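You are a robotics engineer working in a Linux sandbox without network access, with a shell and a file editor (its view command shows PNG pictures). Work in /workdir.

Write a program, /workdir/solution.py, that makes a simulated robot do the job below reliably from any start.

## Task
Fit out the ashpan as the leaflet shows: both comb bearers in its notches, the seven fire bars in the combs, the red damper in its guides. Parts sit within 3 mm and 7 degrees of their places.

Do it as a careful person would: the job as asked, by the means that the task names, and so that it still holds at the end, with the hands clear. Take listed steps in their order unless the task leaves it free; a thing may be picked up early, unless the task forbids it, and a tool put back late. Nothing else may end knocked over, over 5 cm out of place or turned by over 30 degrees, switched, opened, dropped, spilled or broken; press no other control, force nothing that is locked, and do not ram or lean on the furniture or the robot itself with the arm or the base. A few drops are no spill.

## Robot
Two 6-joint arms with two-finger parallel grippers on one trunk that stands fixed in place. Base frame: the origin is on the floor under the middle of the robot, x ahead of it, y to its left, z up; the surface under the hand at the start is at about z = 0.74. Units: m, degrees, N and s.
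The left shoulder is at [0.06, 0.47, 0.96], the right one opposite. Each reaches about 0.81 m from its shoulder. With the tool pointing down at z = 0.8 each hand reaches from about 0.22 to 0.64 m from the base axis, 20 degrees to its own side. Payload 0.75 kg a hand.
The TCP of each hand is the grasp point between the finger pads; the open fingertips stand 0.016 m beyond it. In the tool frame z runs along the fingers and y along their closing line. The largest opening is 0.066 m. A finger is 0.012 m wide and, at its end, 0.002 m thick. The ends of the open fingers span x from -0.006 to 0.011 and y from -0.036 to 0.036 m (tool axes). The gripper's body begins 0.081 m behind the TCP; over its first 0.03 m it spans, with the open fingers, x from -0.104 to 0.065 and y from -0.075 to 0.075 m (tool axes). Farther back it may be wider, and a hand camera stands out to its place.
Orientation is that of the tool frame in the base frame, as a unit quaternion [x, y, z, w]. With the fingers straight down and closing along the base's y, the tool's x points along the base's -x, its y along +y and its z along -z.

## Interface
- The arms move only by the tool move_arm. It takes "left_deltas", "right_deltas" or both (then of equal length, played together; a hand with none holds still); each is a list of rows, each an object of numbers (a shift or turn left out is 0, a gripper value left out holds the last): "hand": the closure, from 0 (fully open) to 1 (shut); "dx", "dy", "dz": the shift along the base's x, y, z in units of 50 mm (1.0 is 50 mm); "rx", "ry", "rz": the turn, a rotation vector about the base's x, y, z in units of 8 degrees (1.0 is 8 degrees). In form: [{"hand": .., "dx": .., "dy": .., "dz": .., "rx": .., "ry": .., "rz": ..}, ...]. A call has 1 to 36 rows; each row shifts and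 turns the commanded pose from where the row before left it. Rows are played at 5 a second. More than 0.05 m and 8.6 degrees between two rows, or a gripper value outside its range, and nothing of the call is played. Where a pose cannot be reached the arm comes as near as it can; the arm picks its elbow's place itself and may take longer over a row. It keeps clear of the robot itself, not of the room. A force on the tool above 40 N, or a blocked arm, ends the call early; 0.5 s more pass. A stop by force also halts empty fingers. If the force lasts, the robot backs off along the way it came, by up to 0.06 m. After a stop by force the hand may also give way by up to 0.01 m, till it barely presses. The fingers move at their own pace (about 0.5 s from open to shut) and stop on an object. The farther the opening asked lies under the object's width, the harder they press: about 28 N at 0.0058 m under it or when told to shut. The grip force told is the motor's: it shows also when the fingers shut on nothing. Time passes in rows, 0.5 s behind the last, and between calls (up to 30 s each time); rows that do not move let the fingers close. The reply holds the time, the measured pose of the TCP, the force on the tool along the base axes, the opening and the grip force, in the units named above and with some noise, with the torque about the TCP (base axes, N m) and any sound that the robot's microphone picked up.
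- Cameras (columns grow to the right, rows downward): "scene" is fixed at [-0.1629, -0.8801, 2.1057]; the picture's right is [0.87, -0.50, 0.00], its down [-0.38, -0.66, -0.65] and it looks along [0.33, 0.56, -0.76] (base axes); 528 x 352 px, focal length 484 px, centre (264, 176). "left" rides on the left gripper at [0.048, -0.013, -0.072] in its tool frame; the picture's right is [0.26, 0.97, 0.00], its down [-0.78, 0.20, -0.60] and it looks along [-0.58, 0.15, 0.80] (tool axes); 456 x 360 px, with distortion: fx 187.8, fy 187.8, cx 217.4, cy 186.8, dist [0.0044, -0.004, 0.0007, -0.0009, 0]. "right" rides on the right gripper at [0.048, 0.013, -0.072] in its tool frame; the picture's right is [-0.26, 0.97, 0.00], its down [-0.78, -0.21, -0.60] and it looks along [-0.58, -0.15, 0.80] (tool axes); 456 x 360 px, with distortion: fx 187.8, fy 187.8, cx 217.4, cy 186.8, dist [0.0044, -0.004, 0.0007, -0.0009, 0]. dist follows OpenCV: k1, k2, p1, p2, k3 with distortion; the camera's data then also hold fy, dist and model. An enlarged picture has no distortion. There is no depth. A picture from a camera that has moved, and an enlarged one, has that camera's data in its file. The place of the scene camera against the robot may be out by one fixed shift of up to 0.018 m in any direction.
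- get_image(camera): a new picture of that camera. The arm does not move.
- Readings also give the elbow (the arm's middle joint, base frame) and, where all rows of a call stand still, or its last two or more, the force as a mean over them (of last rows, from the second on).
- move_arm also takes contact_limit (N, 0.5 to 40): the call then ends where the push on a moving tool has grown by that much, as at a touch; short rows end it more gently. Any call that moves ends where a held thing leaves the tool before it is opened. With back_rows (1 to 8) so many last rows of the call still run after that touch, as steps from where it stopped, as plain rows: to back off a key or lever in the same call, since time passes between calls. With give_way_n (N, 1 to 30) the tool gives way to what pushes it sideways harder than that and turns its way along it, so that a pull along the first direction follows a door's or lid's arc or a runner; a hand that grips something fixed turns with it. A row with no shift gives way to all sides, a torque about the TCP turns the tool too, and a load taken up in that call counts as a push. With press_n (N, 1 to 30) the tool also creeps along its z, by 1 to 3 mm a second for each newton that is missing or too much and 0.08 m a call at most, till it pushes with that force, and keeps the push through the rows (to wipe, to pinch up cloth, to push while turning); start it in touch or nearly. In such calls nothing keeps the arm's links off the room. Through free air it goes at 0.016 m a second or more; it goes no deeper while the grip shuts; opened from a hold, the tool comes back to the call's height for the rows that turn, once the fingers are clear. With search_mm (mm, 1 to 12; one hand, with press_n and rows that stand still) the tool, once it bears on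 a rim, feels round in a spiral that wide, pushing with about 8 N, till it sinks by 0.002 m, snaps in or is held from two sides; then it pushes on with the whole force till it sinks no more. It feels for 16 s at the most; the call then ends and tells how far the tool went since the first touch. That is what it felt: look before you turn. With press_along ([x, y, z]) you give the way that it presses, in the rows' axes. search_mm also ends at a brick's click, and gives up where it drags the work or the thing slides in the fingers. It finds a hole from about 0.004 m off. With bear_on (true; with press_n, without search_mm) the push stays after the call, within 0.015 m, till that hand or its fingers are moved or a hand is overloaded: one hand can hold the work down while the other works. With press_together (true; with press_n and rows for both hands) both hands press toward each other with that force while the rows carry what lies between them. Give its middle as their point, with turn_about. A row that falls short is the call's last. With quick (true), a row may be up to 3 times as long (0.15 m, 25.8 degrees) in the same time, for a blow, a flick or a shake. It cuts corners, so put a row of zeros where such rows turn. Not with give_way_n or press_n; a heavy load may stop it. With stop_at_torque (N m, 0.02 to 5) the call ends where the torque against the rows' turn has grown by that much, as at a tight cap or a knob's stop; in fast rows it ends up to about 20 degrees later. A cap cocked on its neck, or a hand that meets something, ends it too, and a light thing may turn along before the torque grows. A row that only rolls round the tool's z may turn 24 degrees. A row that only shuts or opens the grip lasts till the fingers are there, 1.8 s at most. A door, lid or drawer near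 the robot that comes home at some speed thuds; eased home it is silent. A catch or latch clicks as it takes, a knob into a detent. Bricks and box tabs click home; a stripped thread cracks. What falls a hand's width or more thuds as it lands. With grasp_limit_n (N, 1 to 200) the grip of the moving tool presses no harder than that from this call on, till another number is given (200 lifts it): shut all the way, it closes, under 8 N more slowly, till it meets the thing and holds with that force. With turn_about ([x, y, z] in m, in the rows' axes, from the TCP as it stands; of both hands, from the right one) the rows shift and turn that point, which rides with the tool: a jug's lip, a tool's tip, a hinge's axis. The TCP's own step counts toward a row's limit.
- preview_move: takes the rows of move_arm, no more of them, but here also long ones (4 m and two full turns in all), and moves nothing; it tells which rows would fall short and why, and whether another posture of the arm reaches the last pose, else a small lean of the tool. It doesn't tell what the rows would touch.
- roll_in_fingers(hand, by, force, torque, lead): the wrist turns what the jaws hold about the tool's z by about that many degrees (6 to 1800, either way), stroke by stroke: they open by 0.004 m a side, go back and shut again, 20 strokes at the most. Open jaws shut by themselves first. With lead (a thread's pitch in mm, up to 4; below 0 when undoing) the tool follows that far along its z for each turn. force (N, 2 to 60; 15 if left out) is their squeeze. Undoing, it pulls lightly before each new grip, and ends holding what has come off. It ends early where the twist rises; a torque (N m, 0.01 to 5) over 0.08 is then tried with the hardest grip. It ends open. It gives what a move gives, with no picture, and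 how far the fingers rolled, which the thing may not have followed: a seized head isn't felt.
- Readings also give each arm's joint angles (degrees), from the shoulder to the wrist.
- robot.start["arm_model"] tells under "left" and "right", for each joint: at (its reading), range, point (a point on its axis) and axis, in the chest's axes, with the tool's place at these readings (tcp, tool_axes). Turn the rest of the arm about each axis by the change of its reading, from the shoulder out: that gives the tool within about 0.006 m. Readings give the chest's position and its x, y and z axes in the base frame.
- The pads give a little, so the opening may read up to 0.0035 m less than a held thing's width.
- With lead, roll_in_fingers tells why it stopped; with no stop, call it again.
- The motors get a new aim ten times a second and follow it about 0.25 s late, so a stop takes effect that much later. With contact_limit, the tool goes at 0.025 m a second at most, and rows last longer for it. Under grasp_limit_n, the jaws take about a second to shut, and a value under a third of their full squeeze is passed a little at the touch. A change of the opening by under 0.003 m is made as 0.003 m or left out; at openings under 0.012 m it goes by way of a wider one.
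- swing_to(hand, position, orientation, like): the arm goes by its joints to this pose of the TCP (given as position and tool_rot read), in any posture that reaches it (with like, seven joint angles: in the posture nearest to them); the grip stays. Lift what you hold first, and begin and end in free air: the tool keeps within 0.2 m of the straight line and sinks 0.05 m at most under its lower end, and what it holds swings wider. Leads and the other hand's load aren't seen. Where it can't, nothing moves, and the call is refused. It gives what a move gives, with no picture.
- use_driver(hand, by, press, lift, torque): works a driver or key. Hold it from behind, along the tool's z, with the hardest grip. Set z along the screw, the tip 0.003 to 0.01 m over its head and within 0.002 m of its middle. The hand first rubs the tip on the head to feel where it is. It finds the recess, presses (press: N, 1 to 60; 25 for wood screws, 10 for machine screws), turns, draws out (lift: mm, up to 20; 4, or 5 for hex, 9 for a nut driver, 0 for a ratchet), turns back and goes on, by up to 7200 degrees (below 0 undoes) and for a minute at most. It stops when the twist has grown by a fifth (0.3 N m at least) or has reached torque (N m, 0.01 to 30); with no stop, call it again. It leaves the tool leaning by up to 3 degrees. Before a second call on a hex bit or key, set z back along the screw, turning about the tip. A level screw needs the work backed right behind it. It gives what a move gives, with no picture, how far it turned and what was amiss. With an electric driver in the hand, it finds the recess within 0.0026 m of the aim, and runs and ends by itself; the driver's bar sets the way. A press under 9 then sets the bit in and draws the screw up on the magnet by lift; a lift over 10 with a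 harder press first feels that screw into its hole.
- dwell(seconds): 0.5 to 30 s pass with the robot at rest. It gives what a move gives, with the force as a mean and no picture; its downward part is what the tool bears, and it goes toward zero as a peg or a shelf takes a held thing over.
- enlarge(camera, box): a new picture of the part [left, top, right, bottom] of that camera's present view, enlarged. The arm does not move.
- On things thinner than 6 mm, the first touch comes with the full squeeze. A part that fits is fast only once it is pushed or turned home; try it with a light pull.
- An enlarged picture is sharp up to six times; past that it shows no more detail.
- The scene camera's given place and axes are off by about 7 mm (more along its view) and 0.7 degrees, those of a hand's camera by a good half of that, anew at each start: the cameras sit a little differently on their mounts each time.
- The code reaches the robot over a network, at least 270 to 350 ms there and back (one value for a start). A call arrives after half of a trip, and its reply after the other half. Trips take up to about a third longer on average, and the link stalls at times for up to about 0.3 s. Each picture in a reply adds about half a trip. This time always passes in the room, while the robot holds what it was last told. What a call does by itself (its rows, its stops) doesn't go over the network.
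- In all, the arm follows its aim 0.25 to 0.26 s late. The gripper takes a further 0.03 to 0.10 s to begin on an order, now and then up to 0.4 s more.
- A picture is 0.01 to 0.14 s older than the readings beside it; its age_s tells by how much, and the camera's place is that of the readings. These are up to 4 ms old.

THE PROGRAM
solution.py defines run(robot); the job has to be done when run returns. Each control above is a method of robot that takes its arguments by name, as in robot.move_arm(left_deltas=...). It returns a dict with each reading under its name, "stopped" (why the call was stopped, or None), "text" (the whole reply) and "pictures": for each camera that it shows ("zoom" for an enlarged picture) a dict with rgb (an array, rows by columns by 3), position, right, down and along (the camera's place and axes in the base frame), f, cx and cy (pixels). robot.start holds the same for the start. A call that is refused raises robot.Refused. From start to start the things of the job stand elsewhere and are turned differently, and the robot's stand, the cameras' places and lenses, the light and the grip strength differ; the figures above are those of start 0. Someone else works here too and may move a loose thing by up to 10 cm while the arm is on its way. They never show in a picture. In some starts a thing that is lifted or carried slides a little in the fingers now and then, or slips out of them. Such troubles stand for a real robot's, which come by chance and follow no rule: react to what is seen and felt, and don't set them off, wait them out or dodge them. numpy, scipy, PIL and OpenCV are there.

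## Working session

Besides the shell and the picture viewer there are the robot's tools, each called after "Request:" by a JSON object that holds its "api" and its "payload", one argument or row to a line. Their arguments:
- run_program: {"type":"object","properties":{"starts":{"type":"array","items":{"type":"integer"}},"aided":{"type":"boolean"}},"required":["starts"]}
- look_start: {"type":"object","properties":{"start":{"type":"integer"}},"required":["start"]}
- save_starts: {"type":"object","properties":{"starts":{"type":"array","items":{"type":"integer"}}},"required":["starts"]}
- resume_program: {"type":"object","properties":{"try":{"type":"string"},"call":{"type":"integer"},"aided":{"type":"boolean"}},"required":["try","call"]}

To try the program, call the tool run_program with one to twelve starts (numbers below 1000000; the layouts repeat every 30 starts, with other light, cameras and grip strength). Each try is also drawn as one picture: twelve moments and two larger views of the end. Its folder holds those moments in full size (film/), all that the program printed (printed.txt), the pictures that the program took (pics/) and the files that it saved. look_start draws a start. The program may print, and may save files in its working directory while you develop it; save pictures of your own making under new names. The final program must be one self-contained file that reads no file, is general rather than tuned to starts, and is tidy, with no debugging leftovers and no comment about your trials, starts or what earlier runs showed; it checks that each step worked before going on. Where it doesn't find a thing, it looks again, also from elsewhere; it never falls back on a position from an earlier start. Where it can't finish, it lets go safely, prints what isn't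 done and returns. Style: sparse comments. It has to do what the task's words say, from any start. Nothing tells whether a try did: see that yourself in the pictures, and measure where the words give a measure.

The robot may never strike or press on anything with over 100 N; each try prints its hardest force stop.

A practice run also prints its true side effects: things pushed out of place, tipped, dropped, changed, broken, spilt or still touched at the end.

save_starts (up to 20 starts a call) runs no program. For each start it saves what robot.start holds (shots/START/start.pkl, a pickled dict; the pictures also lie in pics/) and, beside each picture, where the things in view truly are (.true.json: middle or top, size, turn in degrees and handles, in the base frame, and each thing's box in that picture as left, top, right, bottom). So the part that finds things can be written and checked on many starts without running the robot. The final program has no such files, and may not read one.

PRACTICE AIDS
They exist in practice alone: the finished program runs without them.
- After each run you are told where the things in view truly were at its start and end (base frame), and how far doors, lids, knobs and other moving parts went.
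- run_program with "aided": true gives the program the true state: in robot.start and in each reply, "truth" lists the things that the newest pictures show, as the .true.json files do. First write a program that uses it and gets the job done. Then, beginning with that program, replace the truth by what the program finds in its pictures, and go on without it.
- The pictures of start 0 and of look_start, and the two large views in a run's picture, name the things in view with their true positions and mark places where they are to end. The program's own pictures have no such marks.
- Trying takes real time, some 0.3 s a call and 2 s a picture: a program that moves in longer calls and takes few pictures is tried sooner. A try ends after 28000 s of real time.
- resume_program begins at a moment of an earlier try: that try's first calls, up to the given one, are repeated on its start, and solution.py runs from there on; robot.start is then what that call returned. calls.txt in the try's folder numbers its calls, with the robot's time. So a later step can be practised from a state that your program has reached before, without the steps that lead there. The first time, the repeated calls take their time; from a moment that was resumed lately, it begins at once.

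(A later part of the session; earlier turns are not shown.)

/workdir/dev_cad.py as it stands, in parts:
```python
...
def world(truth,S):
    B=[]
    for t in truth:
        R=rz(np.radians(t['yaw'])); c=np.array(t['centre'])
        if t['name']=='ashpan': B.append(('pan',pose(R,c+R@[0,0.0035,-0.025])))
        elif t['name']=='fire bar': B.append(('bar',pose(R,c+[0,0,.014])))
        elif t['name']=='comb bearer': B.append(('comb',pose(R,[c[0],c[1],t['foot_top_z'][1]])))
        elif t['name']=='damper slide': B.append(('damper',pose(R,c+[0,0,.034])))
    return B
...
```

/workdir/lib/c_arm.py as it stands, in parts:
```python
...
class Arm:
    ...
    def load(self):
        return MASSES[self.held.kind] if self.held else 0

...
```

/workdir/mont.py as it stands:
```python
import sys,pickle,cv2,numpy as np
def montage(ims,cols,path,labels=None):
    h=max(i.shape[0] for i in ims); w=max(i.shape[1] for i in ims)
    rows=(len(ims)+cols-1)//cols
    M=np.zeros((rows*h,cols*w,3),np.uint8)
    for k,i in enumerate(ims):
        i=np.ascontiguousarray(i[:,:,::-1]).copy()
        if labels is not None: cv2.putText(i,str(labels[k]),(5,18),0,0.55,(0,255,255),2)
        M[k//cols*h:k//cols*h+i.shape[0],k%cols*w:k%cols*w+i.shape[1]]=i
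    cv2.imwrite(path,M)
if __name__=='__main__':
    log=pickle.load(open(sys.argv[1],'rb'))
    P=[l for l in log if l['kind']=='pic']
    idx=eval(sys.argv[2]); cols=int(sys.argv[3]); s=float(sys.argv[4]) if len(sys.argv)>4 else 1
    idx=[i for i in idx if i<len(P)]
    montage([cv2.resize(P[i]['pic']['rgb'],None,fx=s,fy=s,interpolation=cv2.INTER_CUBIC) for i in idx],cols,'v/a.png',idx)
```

View /workdir/v/a.png

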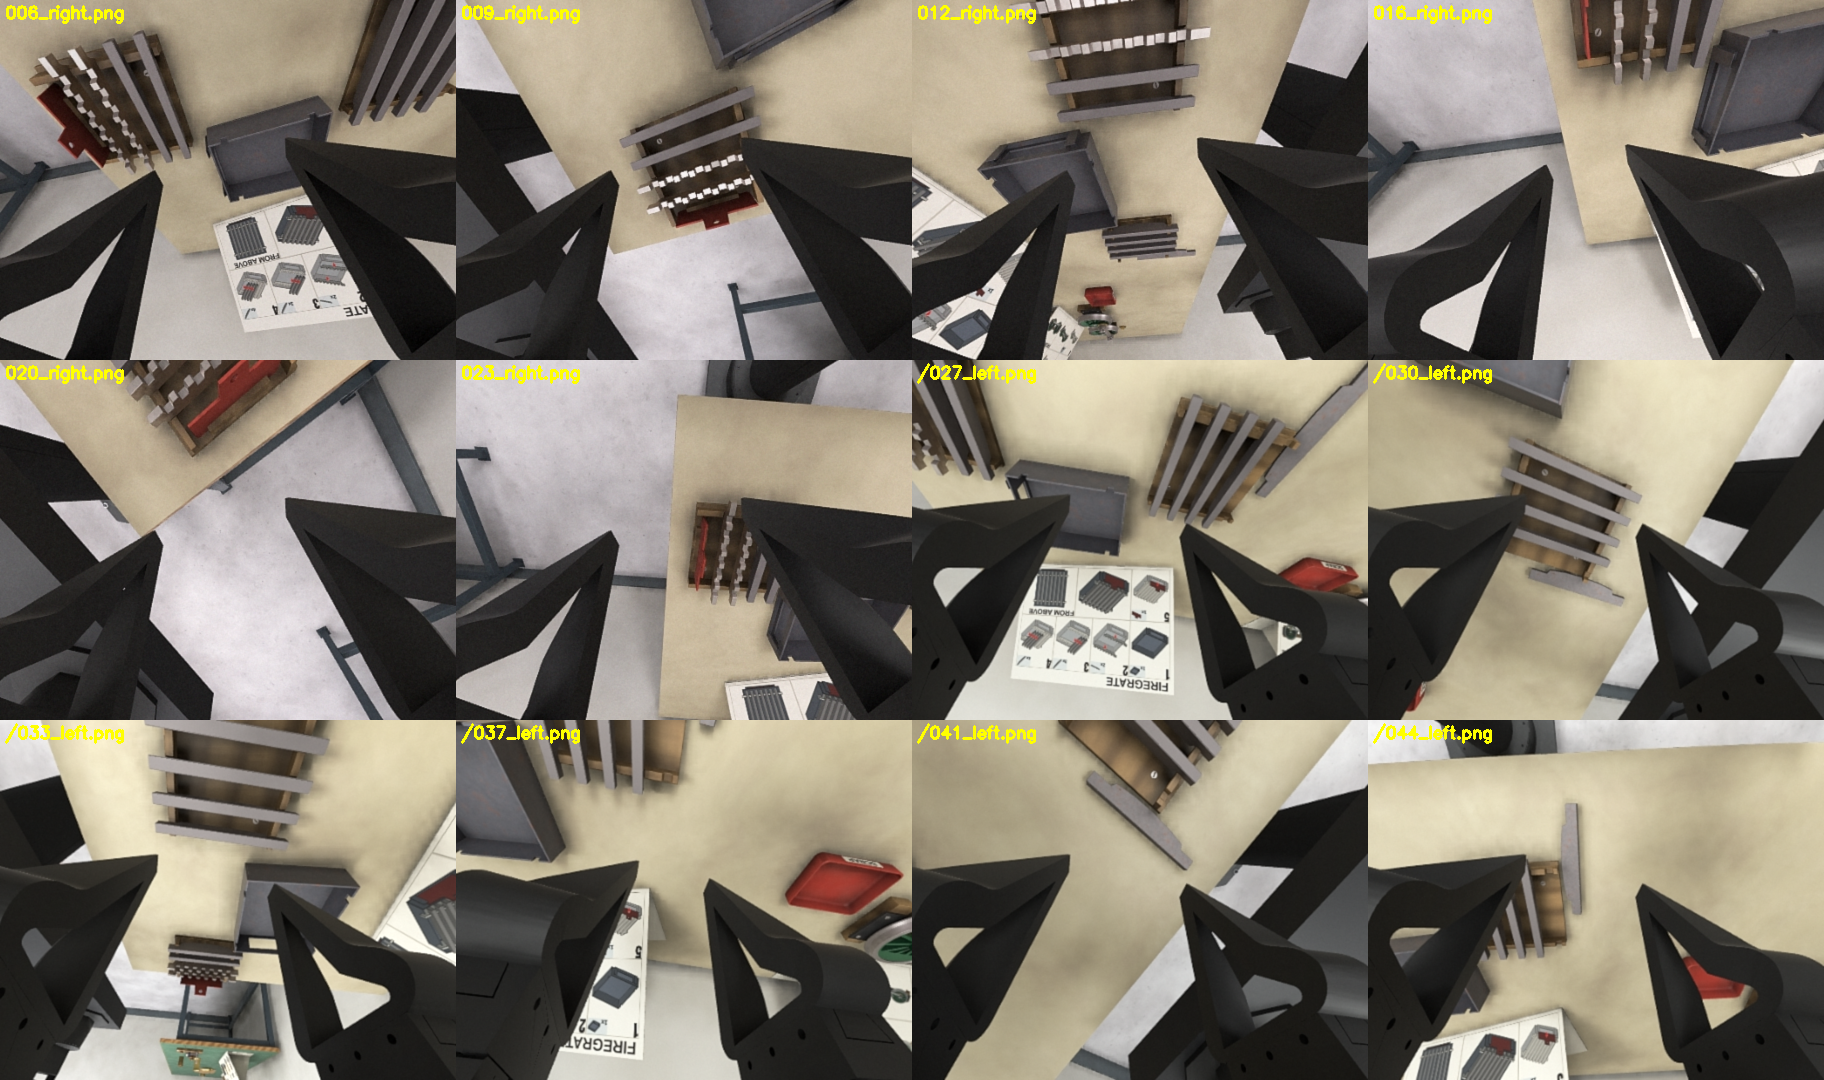

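View /workdir/v/b.png

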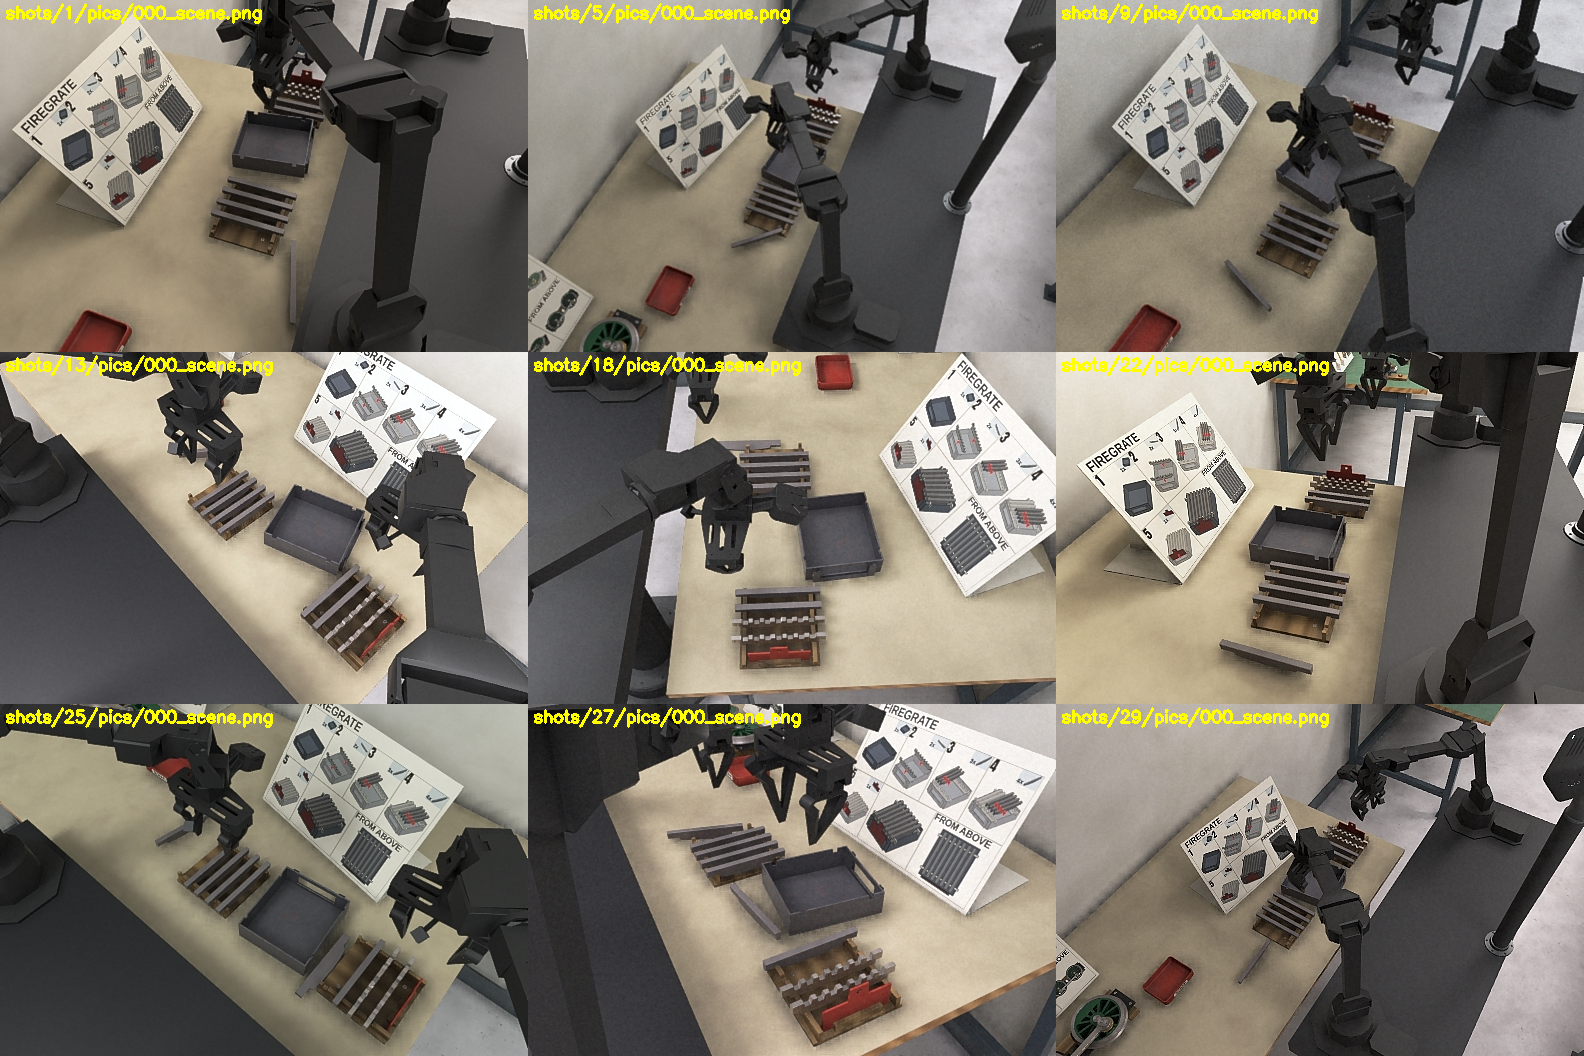

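```bash
cd /workdir && python - <<'EOF'
import pickle,numpy as np
np.set_printoptions(precision=2,suppress=True,linewidth=200)
for i in range(30):
    s=pickle.load(open(f'shots/{i}/start.pkl','rb')); p=s['pictures']['scene']
    print(i,np.array(p['position']),np.array(p['along']),round(p['f']),p['rgb'].shape[:2],'dist' in p,np.add(s['arm_model']['left']['point'][1],s['chest position']),np.array(s['left_position']),np.array(s['right_position']))
EOF
python - <<'EOF'
import pickle
log=pickle.load(open('/workdir/runs/009_start4/log.pkl','rb'))
for l in log:
    if l['kind']=='pic' and l.get('tag')=='ext':
        print({k:(v if k!='rgb' else v.shape) for k,v in l['pic'].items()}); break
print({k:(v if k!='rgb' else v.shape) for k,v in log[0]['start']['pictures']['scene'].items()})
EOF
```

```text
0 [-0.16 -0.88  2.11] [ 0.33  0.56 -0.76] 484 (352, 528) False [0.06 0.47 0.96] [0.32 0.16 1.04] [ 0.37 -0.19  0.98]
1 [0.17 0.69 1.51] [ 0.2  -0.58 -0.79] 387 (352, 528) False [0.06 0.47 0.96] [0.33 0.12 1.  ] [ 0.34 -0.11  1.02]
2 [0.31 0.77 1.36] [ 0.18 -0.77 -0.62] 365 (352, 528) False [0.06 0.47 0.96] [0.28 0.07 1.05] [ 0.33 -0.14  1.04]
3 [ 0.01 -0.32  1.46] [ 0.49  0.49 -0.72] 450 (352, 528) False [0.06 0.47 0.96] [0.31 0.17 1.05] [ 0.38 -0.18  0.99]
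4 [ 0.41 -0.69  1.44] [ 0.04  0.75 -0.66] 392 (352, 528) False [0.06 0.47 0.96] [0.28 0.09 1.06] [ 0.31 -0.17  1.05]
5 [0.02 0.9  2.18] [ 0.2  -0.5  -0.84] 484 (352, 528) False [0.06 0.47 0.96] [0.33 0.12 1.05] [ 0.32 -0.14  1.04]
6 [-0.32  0.75  1.69] [ 0.54 -0.53 -0.65] 484 (352, 528) False [0.06 0.47 0.96] [0.39 0.15 0.96] [ 0.33 -0.13  1.05]
7 [ 0.22 -0.59  1.38] [ 0.22  0.68 -0.7 ] 484 (352, 528) False [0.06 0.47 0.96] [0.28 0.09 1.08] [ 0.32 -0.16  1.07]
8 [0.41 0.73 1.44] [ 0.05 -0.73 -0.68] 397 (352, 528) False [0.06 0.47 0.96] [0.27 0.12 1.07] [ 0.33 -0.12  1.04]
9 [0.04 0.78 1.84] [ 0.27 -0.55 -0.79] 484 (352, 528) False [0.06 0.47 0.96] [0.39 0.15 0.96] [ 0.27 -0.11  1.08]
10 [-0.01 -0.94  2.1 ] [ 0.22  0.6  -0.77] 484 (352, 528) False [0.06 0.47 0.96] [0.32 0.15 1.  ] [ 0.26 -0.12  1.08]
11 [0.07 0.48 1.54] [ 0.35 -0.47 -0.81] 354 (352, 528) False [0.06 0.47 0.96] [0.38 0.17 0.98] [ 0.32 -0.15  1.05]
12 [-0.06 -0.17  1.56] [ 0.52  0.27 -0.81] 484 (352, 528) False [0.06 0.47 0.96] [0.33 0.13 1.  ] [ 0.38 -0.18  1.  ]
13 [ 0.04 -0.33  1.56] [ 0.38  0.42 -0.82] 407 (352, 528) False [0.06 0.47 0.96] [0.28 0.08 1.06] [ 0.43 -0.23  0.98]
14 [-0.23  0.88  1.54] [ 0.49 -0.69 -0.53] 484 (352, 528) False [0.06 0.47 0.96] [0.33 0.12 0.98] [ 0.37 -0.2   1.02]
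15 [ 0.   -0.27  1.58] [ 0.36  0.4  -0.84] 400 (352, 528) False [0.06 0.47 0.96] [0.31 0.17 1.05] [ 0.33 -0.12  0.99]
16 [ 0.3  -0.65  1.47] [ 0.18  0.62 -0.76] 484 (352, 528) False [0.06 0.47 0.96] [0.28 0.09 1.07] [ 0.32 -0.14  1.05]
17 [-0.07  0.56  1.83] [ 0.42 -0.48 -0.77] 484 (352, 528) False [0.06 0.47 0.96] [0.34 0.11 0.99] [ 0.32 -0.15  1.03]
18 [ 0.46 -0.54  1.6 ] [ 0.02  0.56 -0.83] 459 (352, 528) False [0.06 0.47 0.96] [0.33 0.13 1.02] [ 0.38 -0.18  1.  ]
19 [0.11 0.06 1.74] [ 0.3   0.05 -0.95] 445 (352, 528) False [0.06 0.47 0.96] [0.39 0.28 1.07] [ 0.34 -0.1   1.01]
20 [-0.07 -0.42  1.84] [ 0.41  0.42 -0.81] 484 (352, 528) False [0.06 0.47 0.96] [0.33 0.12 1.03] [ 0.34 -0.09  1.02]
21 [0.47 0.78 1.34] [-0.04 -0.81 -0.58] 408 (352, 528) False [0.06 0.47 0.96] [0.33 0.13 1.01] [ 0.27 -0.09  1.06]
22 [0.19 0.77 1.35] [ 0.18 -0.78 -0.6 ] 398 (352, 528) False [0.06 0.47 0.96] [0.31 0.16 1.06] [ 0.27 -0.1   1.06]
23 [ 0.28 -1.01  1.55] [ 0.11  0.8  -0.59] 484 (352, 528) False [0.06 0.47 0.96] [0.34 0.09 1.02] [ 0.42 -0.26  1.01]
24 [-0.23 -0.16  1.36] [ 0.72  0.34 -0.6 ] 456 (352, 528) False [0.06 0.47 0.96] [0.41 0.25 1.03] [ 0.27 -0.09  1.07]
25 [ 0.01 -0.26  1.56] [ 0.43  0.37 -0.82] 419 (352, 528) False [0.06 0.47 0.96] [0.33 0.13 1.  ] [ 0.38 -0.25  1.02]
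26 [ 0.31 -0.65  1.39] [ 0.1   0.72 -0.69] 443 (352, 528) False [0.06 0.47 0.96] [0.34 0.11 1.04] [ 0.3  -0.19  1.08]
27 [ 0.11 -0.68  1.34] [ 0.37  0.7  -0.61] 484 (352, 528) False [0.06 0.47 0.96] [0.34 0.08 0.98] [ 0.36 -0.21  1.03]
28 [ 0.   -0.96  2.11] [ 0.28  0.57 -0.77] 484 (352, 528) False [0.06 0.47 0.96] [0.28 0.09 1.07] [ 0.38 -0.25  0.99]
29 [-0.14  0.94  2.18] [ 0.32 -0.51 -0.8 ] 484 (352, 528) False [0.06 0.47 0.96] [0.36 0.21 0.99] [ 0.34 -0.11  1.04]
{'position': array([ 0.4074, -0.6929,  1.438 ]), 'right': array([ 0.9986, -0.0524,  0.    ]), 'down': array([-0.0348, -0.6635, -0.7474]), 'along': array([ 0.0392,  0.7463, -0.6644]), 'f': 1231.6, 'cx': 303.3, 'cy': 383.4, 'age_s': 0.094, 'rgb': (352, 528, 3)}
{'position': array([ 0.4074, -0.6929,  1.438 ]), 'right': array([ 0.9986, -0.0524,  0.    ]), 'down': array([-0.0348, -0.6635, -0.7474]), 'along': array([ 0.0392,  0.7463, -0.6644]), 'f': 391.9, 'cx': 264.0, 'cy': 176.0, 'age_s': 0.064, 'rgb': (352, 528, 3)}
```

View /workdir/runs/014_start1/film.png

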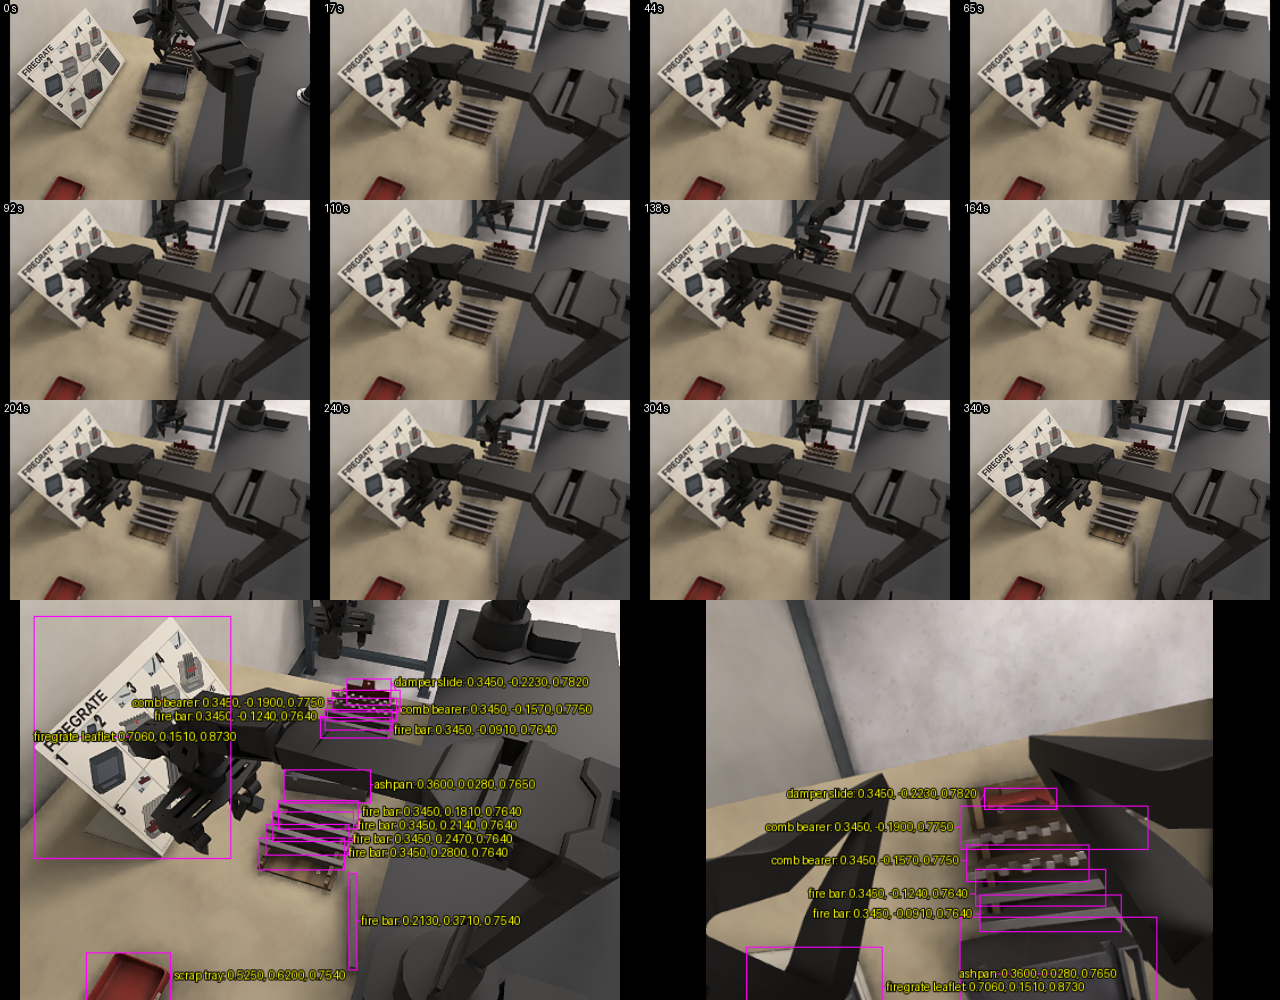

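```bash
cd /workdir && python - <<'EOF'
import pickle,numpy as np,cv2
from mont import montage
np.set_printoptions(precision=3,suppress=True,linewidth=200)
A=[];b=[]
pts={1:[(310,300),(335,190)],5:[(262,272),(300,180)],22:[(327,328),(341,180)],13:[(200,333),(60,126)],25:[(245,346),(60,151)],29:[(262,246),(340,170)]}
for i,ps in pts.items():
    p=pickle.load(open(f'shots/{i}/start.pkl','rb'))['pictures']['scene']
    for u,v in ps:
        r=p['along']+p['right']*(u-p['cx'])/p['f']+p['down']*(v-p['cy'])/p['f']; o=p['position']
        print(i,[ (o+r*(z-o[2])/r[2])[:2].round(3) for z in (.74,.8,.85,.9)])
ims=[]
for i in (1,4,8,18,21,22,13,29,24):
    p=pickle.load(open(f'shots/{i}/start.pkl','rb'))['pictures']['scene']; im=p['rgb'].copy()
    im=(255*(im/255.)**.6).astype(np.uint8); ims.append(im)
montage(ims,3,'v/a.png')
EOF
```

```text
1 [array([0.17 , 0.395]), array([0.17 , 0.417]), array([0.17 , 0.436]), array([0.17 , 0.455])]
1 [array([0.182, 0.112]), array([0.181, 0.157]), array([0.18 , 0.194]), array([0.179, 0.231])]
5 [array([0.232, 0.369]), array([0.223, 0.391]), array([0.216, 0.41 ]), array([0.208, 0.428])]
5 [array([0.233, 0.003]), array([0.224, 0.04 ]), array([0.217, 0.071]), array([0.209, 0.102])]
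22 [array([0.175, 0.371]), array([0.176, 0.411]), array([0.178, 0.443]), array([0.179, 0.476])]
22 [array([ 0.185, -0.048]), array([0.185, 0.033]), array([0.186, 0.1  ]), array([0.186, 0.167])]
13 [array([ 0.081, -0.099]), array([ 0.078, -0.116]), array([ 0.076, -0.13 ]), array([ 0.073, -0.144])]
13 [array([0.122, 0.574]), array([0.116, 0.508]), array([0.111, 0.452]), array([0.106, 0.397])]
25 [array([ 0.124, -0.115]), array([ 0.115, -0.125]), array([ 0.109, -0.134]), array([ 0.102, -0.143])]
25 [array([0.161, 0.537]), array([0.15 , 0.479]), array([0.14, 0.43]), array([0.131, 0.381])]
29 [array([0.281, 0.279]), array([0.264, 0.307]), array([0.249, 0.33 ]), array([0.234, 0.353])]
29 [array([ 0.203, -0.146]), array([ 0.189, -0.101]), array([ 0.177, -0.063]), array([ 0.165, -0.025])]
```

View /workdir/v/a.png

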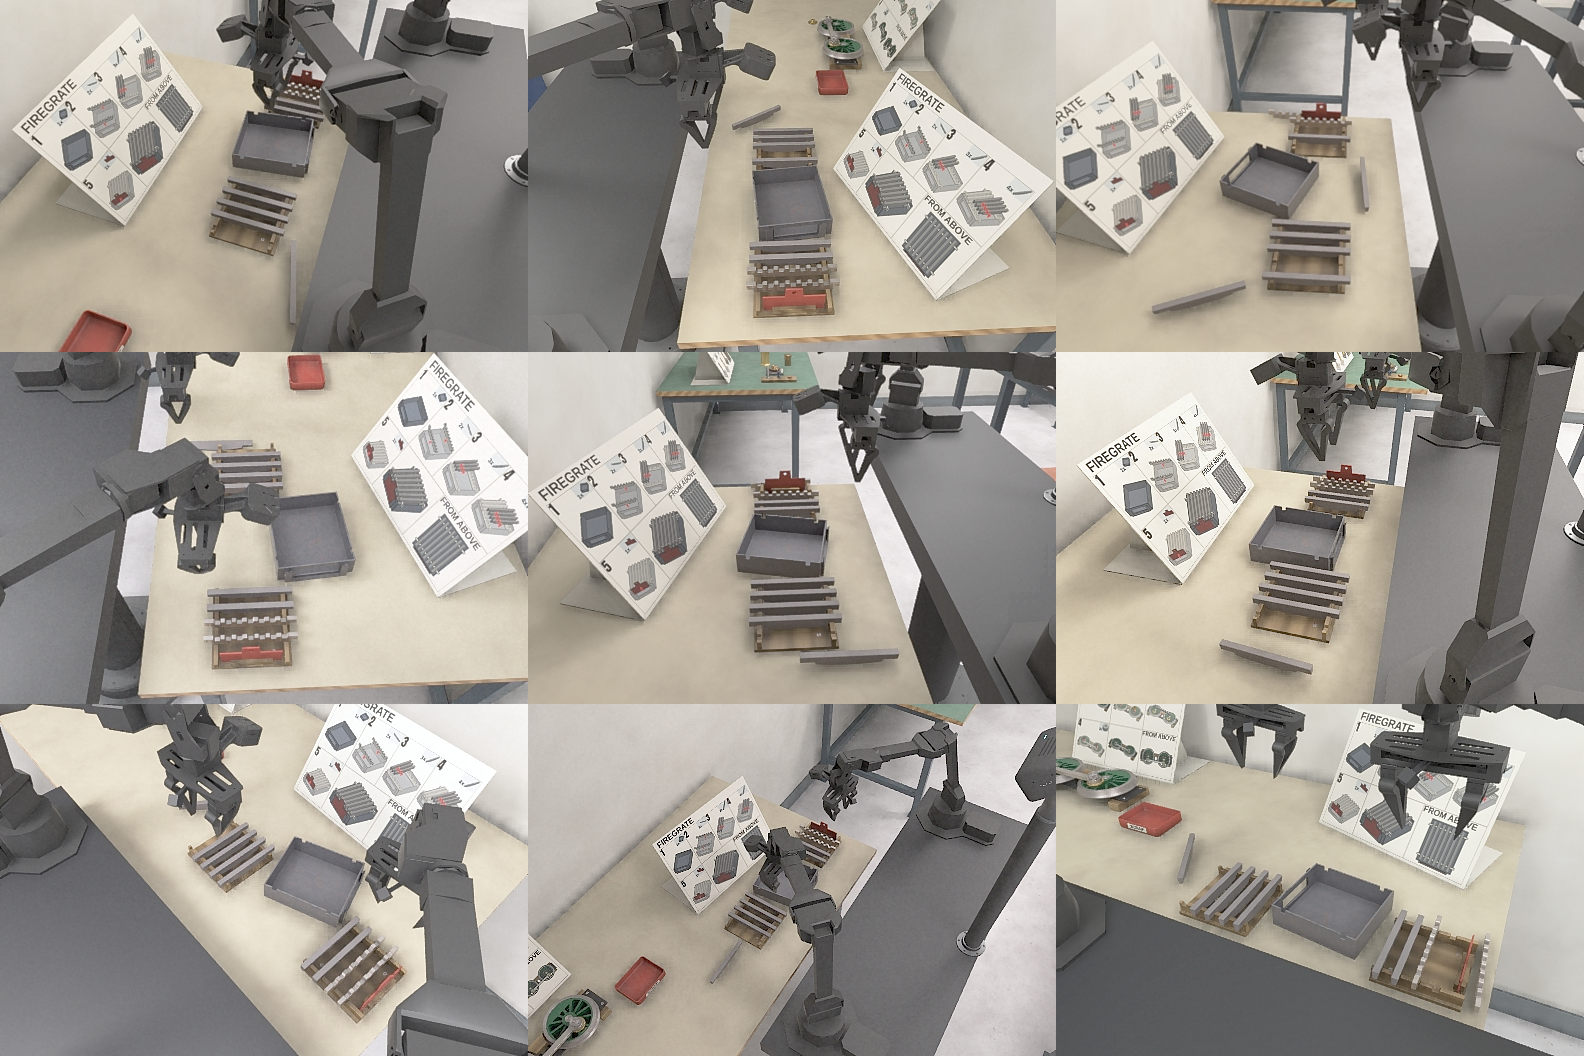

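```bash
cd /workdir && python - <<'EOF'
import pickle,numpy as np,cv2
X,Z=np.meshgrid(np.arange(.12,.24,.002),np.arange(.70,.95,.004))
S=np.zeros(X.shape)
for i in range(30):
    p=pickle.load(open(f'shots/{i}/start.pkl','rb'))['pictures']['scene']
    g=cv2.GaussianBlur(p['rgb'].astype(np.float32).mean(2),(0,0),2.5)
    ys=np.linspace(-.4,.4,40)
    def val(dx):
        P=np.stack([X[...,None]+dx+0*ys,0*X[...,None]+ys,Z[...,None]+0*ys],-1)-p['position']
        z=P@p['along']; u=P@p['right']/z*p['f']+p['cx']; v=P@p['down']/z*p['f']+p['cy']
        return cv2.remap(g,u.reshape(-1,40).astype('f4'),v.reshape(-1,40).astype('f4'),1,borderMode=cv2.BORDER_REPLICATE).reshape(*X.shape,40)
    if p['position'][0]<.2: S+=np.median(val(.006)-val(-.006),-1)
k=np.unravel_index(np.argsort(-S.ravel())[:8],S.shape); print(X[k],Z[k],S[k])
s=pickle.load(open('shots/0/start.pkl','rb')); print(s['arm_model']['left']['point'],s['arm_model']['left']['range'])
EOF
```

```text
[0.176 0.174 0.178 0.174 0.176 0.172 0.172 0.178] [0.852 0.856 0.848 0.852 0.848 0.86  0.856 0.852] [625.27353668 624.35169983 623.21188545 617.01389503 614.53157616
 613.6511364  610.74536324 609.79009056]
[[0.06, 0.47, -0.048], [0.06, 0.47, 0.0], [0.06, 0.47, 0.0], [0.1297, 0.3853, 0.2855], [0.2567, 0.2308, 0.2821], [0.3202, 0.1536, 0.2804], [0.3187, 0.1552, 0.1756]] [[-175.0, 175.0], [-104.0, 70.0], [0.0, 0.0], [2.0, 178.0], [-175.0, 175.0], [-105.0, 126.0], [-175.0, 175.0]]
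```

```bash
cd /workdir && cat t_ekf.py tools_layouts.py; python -c "
import json;d=json.load(open('shots/18/pics/000_scene.true.json'));print(json.dumps(d)[:1500])"; ls pics v
```

```text
import time; t0=time.time()
from sol import *
import pickle
from mont import montage
np.set_printoptions(precision=2,suppress=True,linewidth=200)
print('import',time.time()-t0,{k:len(s.points) for k,s in SHAPES.items()})
D,W,Pm,st=pickle.load(open('cal1.pkl','rb'))
class R: start=st
rig=Rig(R)
for k,T in W:
    t=Thing(rig.belief,{'comb':'bearer'}.get(k,k)); t.reset(None,T,spread(.3,.2)); t.known=True; rig.things.append(t)
rig.things.sort(key=lambda t:{'pan':0,'rack':1}.get(t.kind,2))
rig.arms[0].joints.q=np.array([0,-10,113,0,77,0])*DEG
P=[l for l in pickle.load(open('runs/009_start4/log.pkl','rb')) if l['kind']=='pic' and l['tag']=='cal']
a=rig.arms[1]; ims=[]
def draw(pic,rig):
    im=cv2.resize((pic.rgb*np.where(pic.free,1,.6)[:,:,None]).astype(np.uint8),None,fx=1.3,fy=1.3,interpolation=cv2.INTER_CUBIC)
    for t in rig.things:
        e=rig.edges(pic,t)
        for u in pic.project(apply(invert(pic.arm.camera.pose())@t.pose(),e.points))*1.3: im[int(u[1]),int(u[0])]=(0,255,0)
    return im
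for l in P:
    R.get_image=lambda camera:dict(pictures={camera:l['pic']})
    t0=time.time(); pic=rig.snap(a); s='F%.2f '%rig.last[0]; C0=a.camera.pose()
    for t in rig.things:
        e=rig.edges(pic,t)
        if e.count>25: rig.measure(t,a.camera,e,.4); s+='%s %.2f/%.0f/%d '%(t.kind[:3],*rig.last)
    print(step_between(C0,a.camera.pose())/spread(1,1),'%.1fs'%(time.time()-t0),s); ims.append(draw(pic,rig))
print(a.joints.offset/DEG,[step_between(np.eye(4),invert(n)@f.local)/spread(1,1) for f,n in((a.camera,MOUNTS['right']),(a.tool,np.eye(4)),(a.joints.parent,a.shoulder))])
montage(ims[:6],3,'v/a.png')
import json,pickle,numpy as np
for s in range(30):
    things={}
    for c in ['scene','left','right']:
        for t in json.load(open(f'shots/{s}/pics/000_{c}.true.json'))['things']:
            things[(t['name'],tuple(t['centre']))]=t
    st=pickle.load(open(f'shots/{s}/start.pkl','rb'))
    p=st['pictures']['scene']
    print('==',s,'cam',p['position'],p['f'],p['rgb'].shape,'L',st['left_position'],'R',st['right_position'], st['pictures']['left']['f'])
    for k,t in sorted(things.items(),key=lambda kv:-kv[0][1][1]):
        print('   ',t['name'],t['centre'],t['size'],t['yaw'],t['tilt'],t['foot_top_z'],{a:b for a,b in t.items() if a not in('name','centre','size','yaw','tilt','foot_top_z','box')} or '')
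{"time_s": 0.0, "things": [{"name": "ashpan", "centre": [0.576, -0.008, 0.765], "size": [0.162, 0.189, 0.05], "yaw": 5.0, "tilt": 0, "foot_top_z": [0.74, 0.79], "box": [269, 139, 356, 231]}, {"name": "comb bearer", "centre": [0.445, -0.207, 0.775], "size": [0.176, 0.008, 0.025], "yaw": 0.0, "tilt": 0, "foot_top_z": [0.762, 0.787], "box": [204, 264, 297, 276]}, {"name": "comb bearer", "centre": [0.445, -0.24, 0.775], "size": [0.176, 0.008, 0.025], "yaw": 0.0, "tilt": 0, "foot_top_z": [0.762, 0.787], "box": [203, 280, 298, 292]}, {"name": "fire bar", "centre": [0.377, 0.294, 0.744], "size": [0.17, 0.012, 0.028], "yaw": 179.0, "tilt": 83, "foot_top_z": [0.736, 0.752], "box": [190, 88, 253, 99]}, {"name": "fire bar", "centre": [0.445, 0.23, 0.764], "size": [0.17, 0.012, 0.028], "yaw": 0.0, "tilt": 0, "foot_top_z": [0.75, 0.778], "box": [211, 99, 281, 111]}, {"name": "fire bar", "centre": [0.445, 0.197, 0.764], "size": [0.17, 0.012, 0.028], "yaw": 0.0, "tilt": 0, "foot_top_z": [0.75, 0.778], "box": [211, 109, 282, 121]}, {"name": "fire bar", "centre": [0.445, 0.164, 0.764], "size": [0.17, 0.012, 0.028], "yaw": 0.0, "tilt": 0, "foot_top_z": [0.75, 0.778], "box": [219, 119, 283, 131]}, {"name": "fire bar", "centre": [0.445, 0.131, 0.764], "size": [0.17, 0.012, 0.028], "yaw": 0.0, "tilt": 0, "foot_top_z": [0.75, 0.778], "box": [224, 130, 283, 142]}, {"name": "fire bar", "centre": [0.445, -0.141, 0.764], "size": [0.17, 0.012, 0.028], "yaw": 0.0, "tilt": 0, "foot_top_z": [0.75, 0.778],
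pics:

v:
a.png
b.png
scenes0.png
scenes1.png
scenes2.png
scenes3.png
scenes4.png
```

```bash
cd /workdir && cat > mktruth.py <<'EOF'
import json,numpy as np
from sol import *
KIND={'ashpan':'pan','comb bearer':'bearer','fire bar':'bar','damper slide':'damper'}
out=[]
for s in range(30):
    th={}
    for c in ['scene','left','right']:
        for t in json.load(open(f'shots/{s}/pics/000_{c}.true.json'))['things']:
            if t['name'] in KIND: th[(KIND[t['name']],tuple(t['centre']))]=(t['yaw'],t['tilt'])
    L=[(k,*c,*v) for (k,c),v in th.items()]
    n={k:sum(l[0]==k for l in L) for k in ('pan','bearer','bar','damper')}
    if list(n.values())!=[1,2,7,1]: print(s,n)
    out.append(L)
open('layouts.py','w').write('LAYOUTS='+repr(out)+'\n')
EOF
python mktruth.py; python - <<'EOF'
import sys; sys.path.insert(0,'/workdir')
from layouts import LAYOUTS
for i,L in enumerate(LAYOUTS):
    print(i,' | '.join('%s %.0f %.0f %.0f y%.0f t%d'%(l[0][:3],l[1]*1e3,l[2]*1e3,l[3]*1e3,l[4],l[5]) for l in L if l[0]=='pan' or l[3]<.76 or l[4]!=0), '|| dmp',[l[1:3] for l in L if l[0]=='damper'])
EOF
ls runs/00[5-8]*/pics | head -50
```

```text
0 pan 384 11 765 y-97 t0 | bar 310 365 754 y143 t2 || dmp [(0.395, -0.273)]
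1 pan 360 28 765 y-83 t0 | bar 213 371 754 y-74 t2 || dmp [(0.345, -0.223)]
2 pan 486 3 765 y-84 t0 | bar 431 372 754 y-44 t2 || dmp [(0.495, -0.273)]
3 pan 474 45 765 y-172 t0 | bar 501 434 754 y-43 t2 || dmp [(0.445, -0.223)]
4 pan 451 -61 765 y5 t0 | bar 369 304 754 y33 t2 || dmp [(0.445, -0.323)]
5 pan 345 3 765 y-7 t0 | bar 351 318 754 y42 t2 || dmp [(0.345, -0.273)]
6 pan 433 47 765 y-101 t0 | bar 448 435 754 y123 t2 || dmp [(0.395, -0.223)]
7 pan 380 -11 765 y-171 t0 | bar 391 298 754 y179 t2 | bar 368 368 754 y30 t2 || dmp [(0.395, -0.273)]
8 pan 556 36 765 y68 t0 | bea 516 -250 752 y-5 t0 | bar 639 360 754 y20 t2 | bar 326 31 754 y-87 t2 || dmp [(0.445, -0.223)]
9 pan 430 41 765 y-102 t0 | bea 422 -255 752 y-8 t0 | bar 439 411 754 y-21 t2 || dmp [(0.395, -0.223)]
10 pan 309 53 765 y5 t0 || dmp [(0.345, -0.223)]
11 pan 501 43 765 y-79 t0 | bea 525 -252 752 y175 t0 | bar 385 406 754 y5 t2 || dmp [(0.445, -0.223)]
12 pan 358 -7 765 y-80 t0 | bar 445 338 754 y113 t2 || dmp [(0.395, -0.273)]
13 pan 489 -5 765 y21 t0 | bar 461 365 754 y-35 t2 || dmp [(0.395, -0.273)]
14 pan 458 9 765 y102 t0 | bea 403 -309 752 y177 t0 | bar 536 365 754 y-32 t2 || dmp [(0.395, -0.273)]
15 pan 449 82 765 y-116 t0 | bar 455 437 754 y20 t2 | bar 385 -208 754 y2 t2 || dmp [(0.345, -0.173)]
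16 pan 385 -2 765 y-6 t0 | bar 476 381 754 y48 t2 | bar 434 -307 754 y175 t2 || dmp [(0.395, -0.273)]
17 pan 477 13 765 y-83 t0 | bea 471 -109 752 y-2 t0 | bar 621 288 754 y-136 t2 || dmp [(0.445, -0.273)]
18 pan 576 -8 765 y5 t0 | bar 377 294 744 y179 t83 || dmp [(0.445, -0.273)]
19 pan 431 102 765 y-100 t0 | bar 461 453 754 y156 t2 || dmp [(0.395, -0.173)]
20 pan 418 38 765 y-73 t0 | bar 315 350 754 y79 t2 | bar 592 361 754 y-2 t2 || dmp [(0.445, -0.223)]
21 pan 454 47 765 y-102 t0 | bea 457 -257 752 y-174 t0 | bar 357 356 754 y-178 t2 || dmp [(0.445, -0.223)]
22 pan 396 68 765 y-91 t0 | bar 366 392 754 y175 t2 || dmp [(0.345, -0.223)]
23 pan 387 -8 765 y-77 t0 | bar 411 387 754 y-59 t2 || dmp [(0.395, -0.273)]
24 pan 394 95 765 y173 t0 | bea 360 -202 752 y-177 t0 | bar 418 468 754 y-152 t2 || dmp [(0.345, -0.173)]
25 pan 412 -1 765 y96 t0 | bar 436 368 754 y173 t2 | bar 373 -113 744 y1 t83 || dmp [(0.395, -0.273)]
26 pan 414 -15 765 y-95 t0 | bea 476 -309 752 y-1 t0 | bar 362 369 754 y25 t2 | bar 409 299 754 y2 t2 || dmp [(0.395, -0.273)]
27 pan 494 -53 765 y83 t0 | bar 366 252 754 y-19 t2 | bar 354 -50 754 y-84 t2 || dmp [(0.395, -0.323)]
28 pan 434 -23 765 y-90 t0 | bea 456 -364 752 y179 t0 | bar 491 290 754 y-4 t2 | bar 527 -141 754 y10 t2 || dmp [(0.445, -0.323)]
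29 pan 438 56 765 y-83 t0 | bar 432 427 754 y93 t2 || dmp [(0.445, -0.223)]
runs/005_start4/pics:
000_left.json
000_left.png
000_right.json
000_right.png
000_scene.json
000_scene.png
001_zoom.json
001_zoom.png
002_zoom.json
002_zoom.png
003_zoom.json
003_zoom.png
004_zoom.json
004_zoom.png
005_zoom.json
005_zoom.png
006_zoom.json
006_zoom.png
007_zoom.json
007_zoom.png
008_zoom.json
008_zoom.png

runs/006_start4/pics:
000_left.json
000_left.png
000_right.json
000_right.png
000_scene.json
000_scene.png
033_right.json
033_right.png
034_zoom.json
034_zoom.png
035_zoom.json
035_zoom.png

runs/007_start4/pics:
000_left.json
000_left.png
000_right.json
000_right.png
000_scene.json
000_scene.png
003_right.json
003_right.png
004_zoom.json
004_zoom.png
006_zoom.json
```

```bash
cd /workdir && python - <<'EOF'
import cv2,glob
from mont import montage
fs=sorted(glob.glob('runs/005_start4/pics/*zoom.png'))+sorted(glob.glob('runs/006_start4/pics/*zoom.png'))+sorted(glob.glob('runs/004_start4/pics/*zoom.png'))
print(len(fs))
montage([cv2.resize(cv2.imread(f),(480,330))[:,:,::-1] for f in fs[:16]],4,'v/a.png',[f[5:8]+f[-13:-8] for f in fs])
EOF
```

```text
11
```

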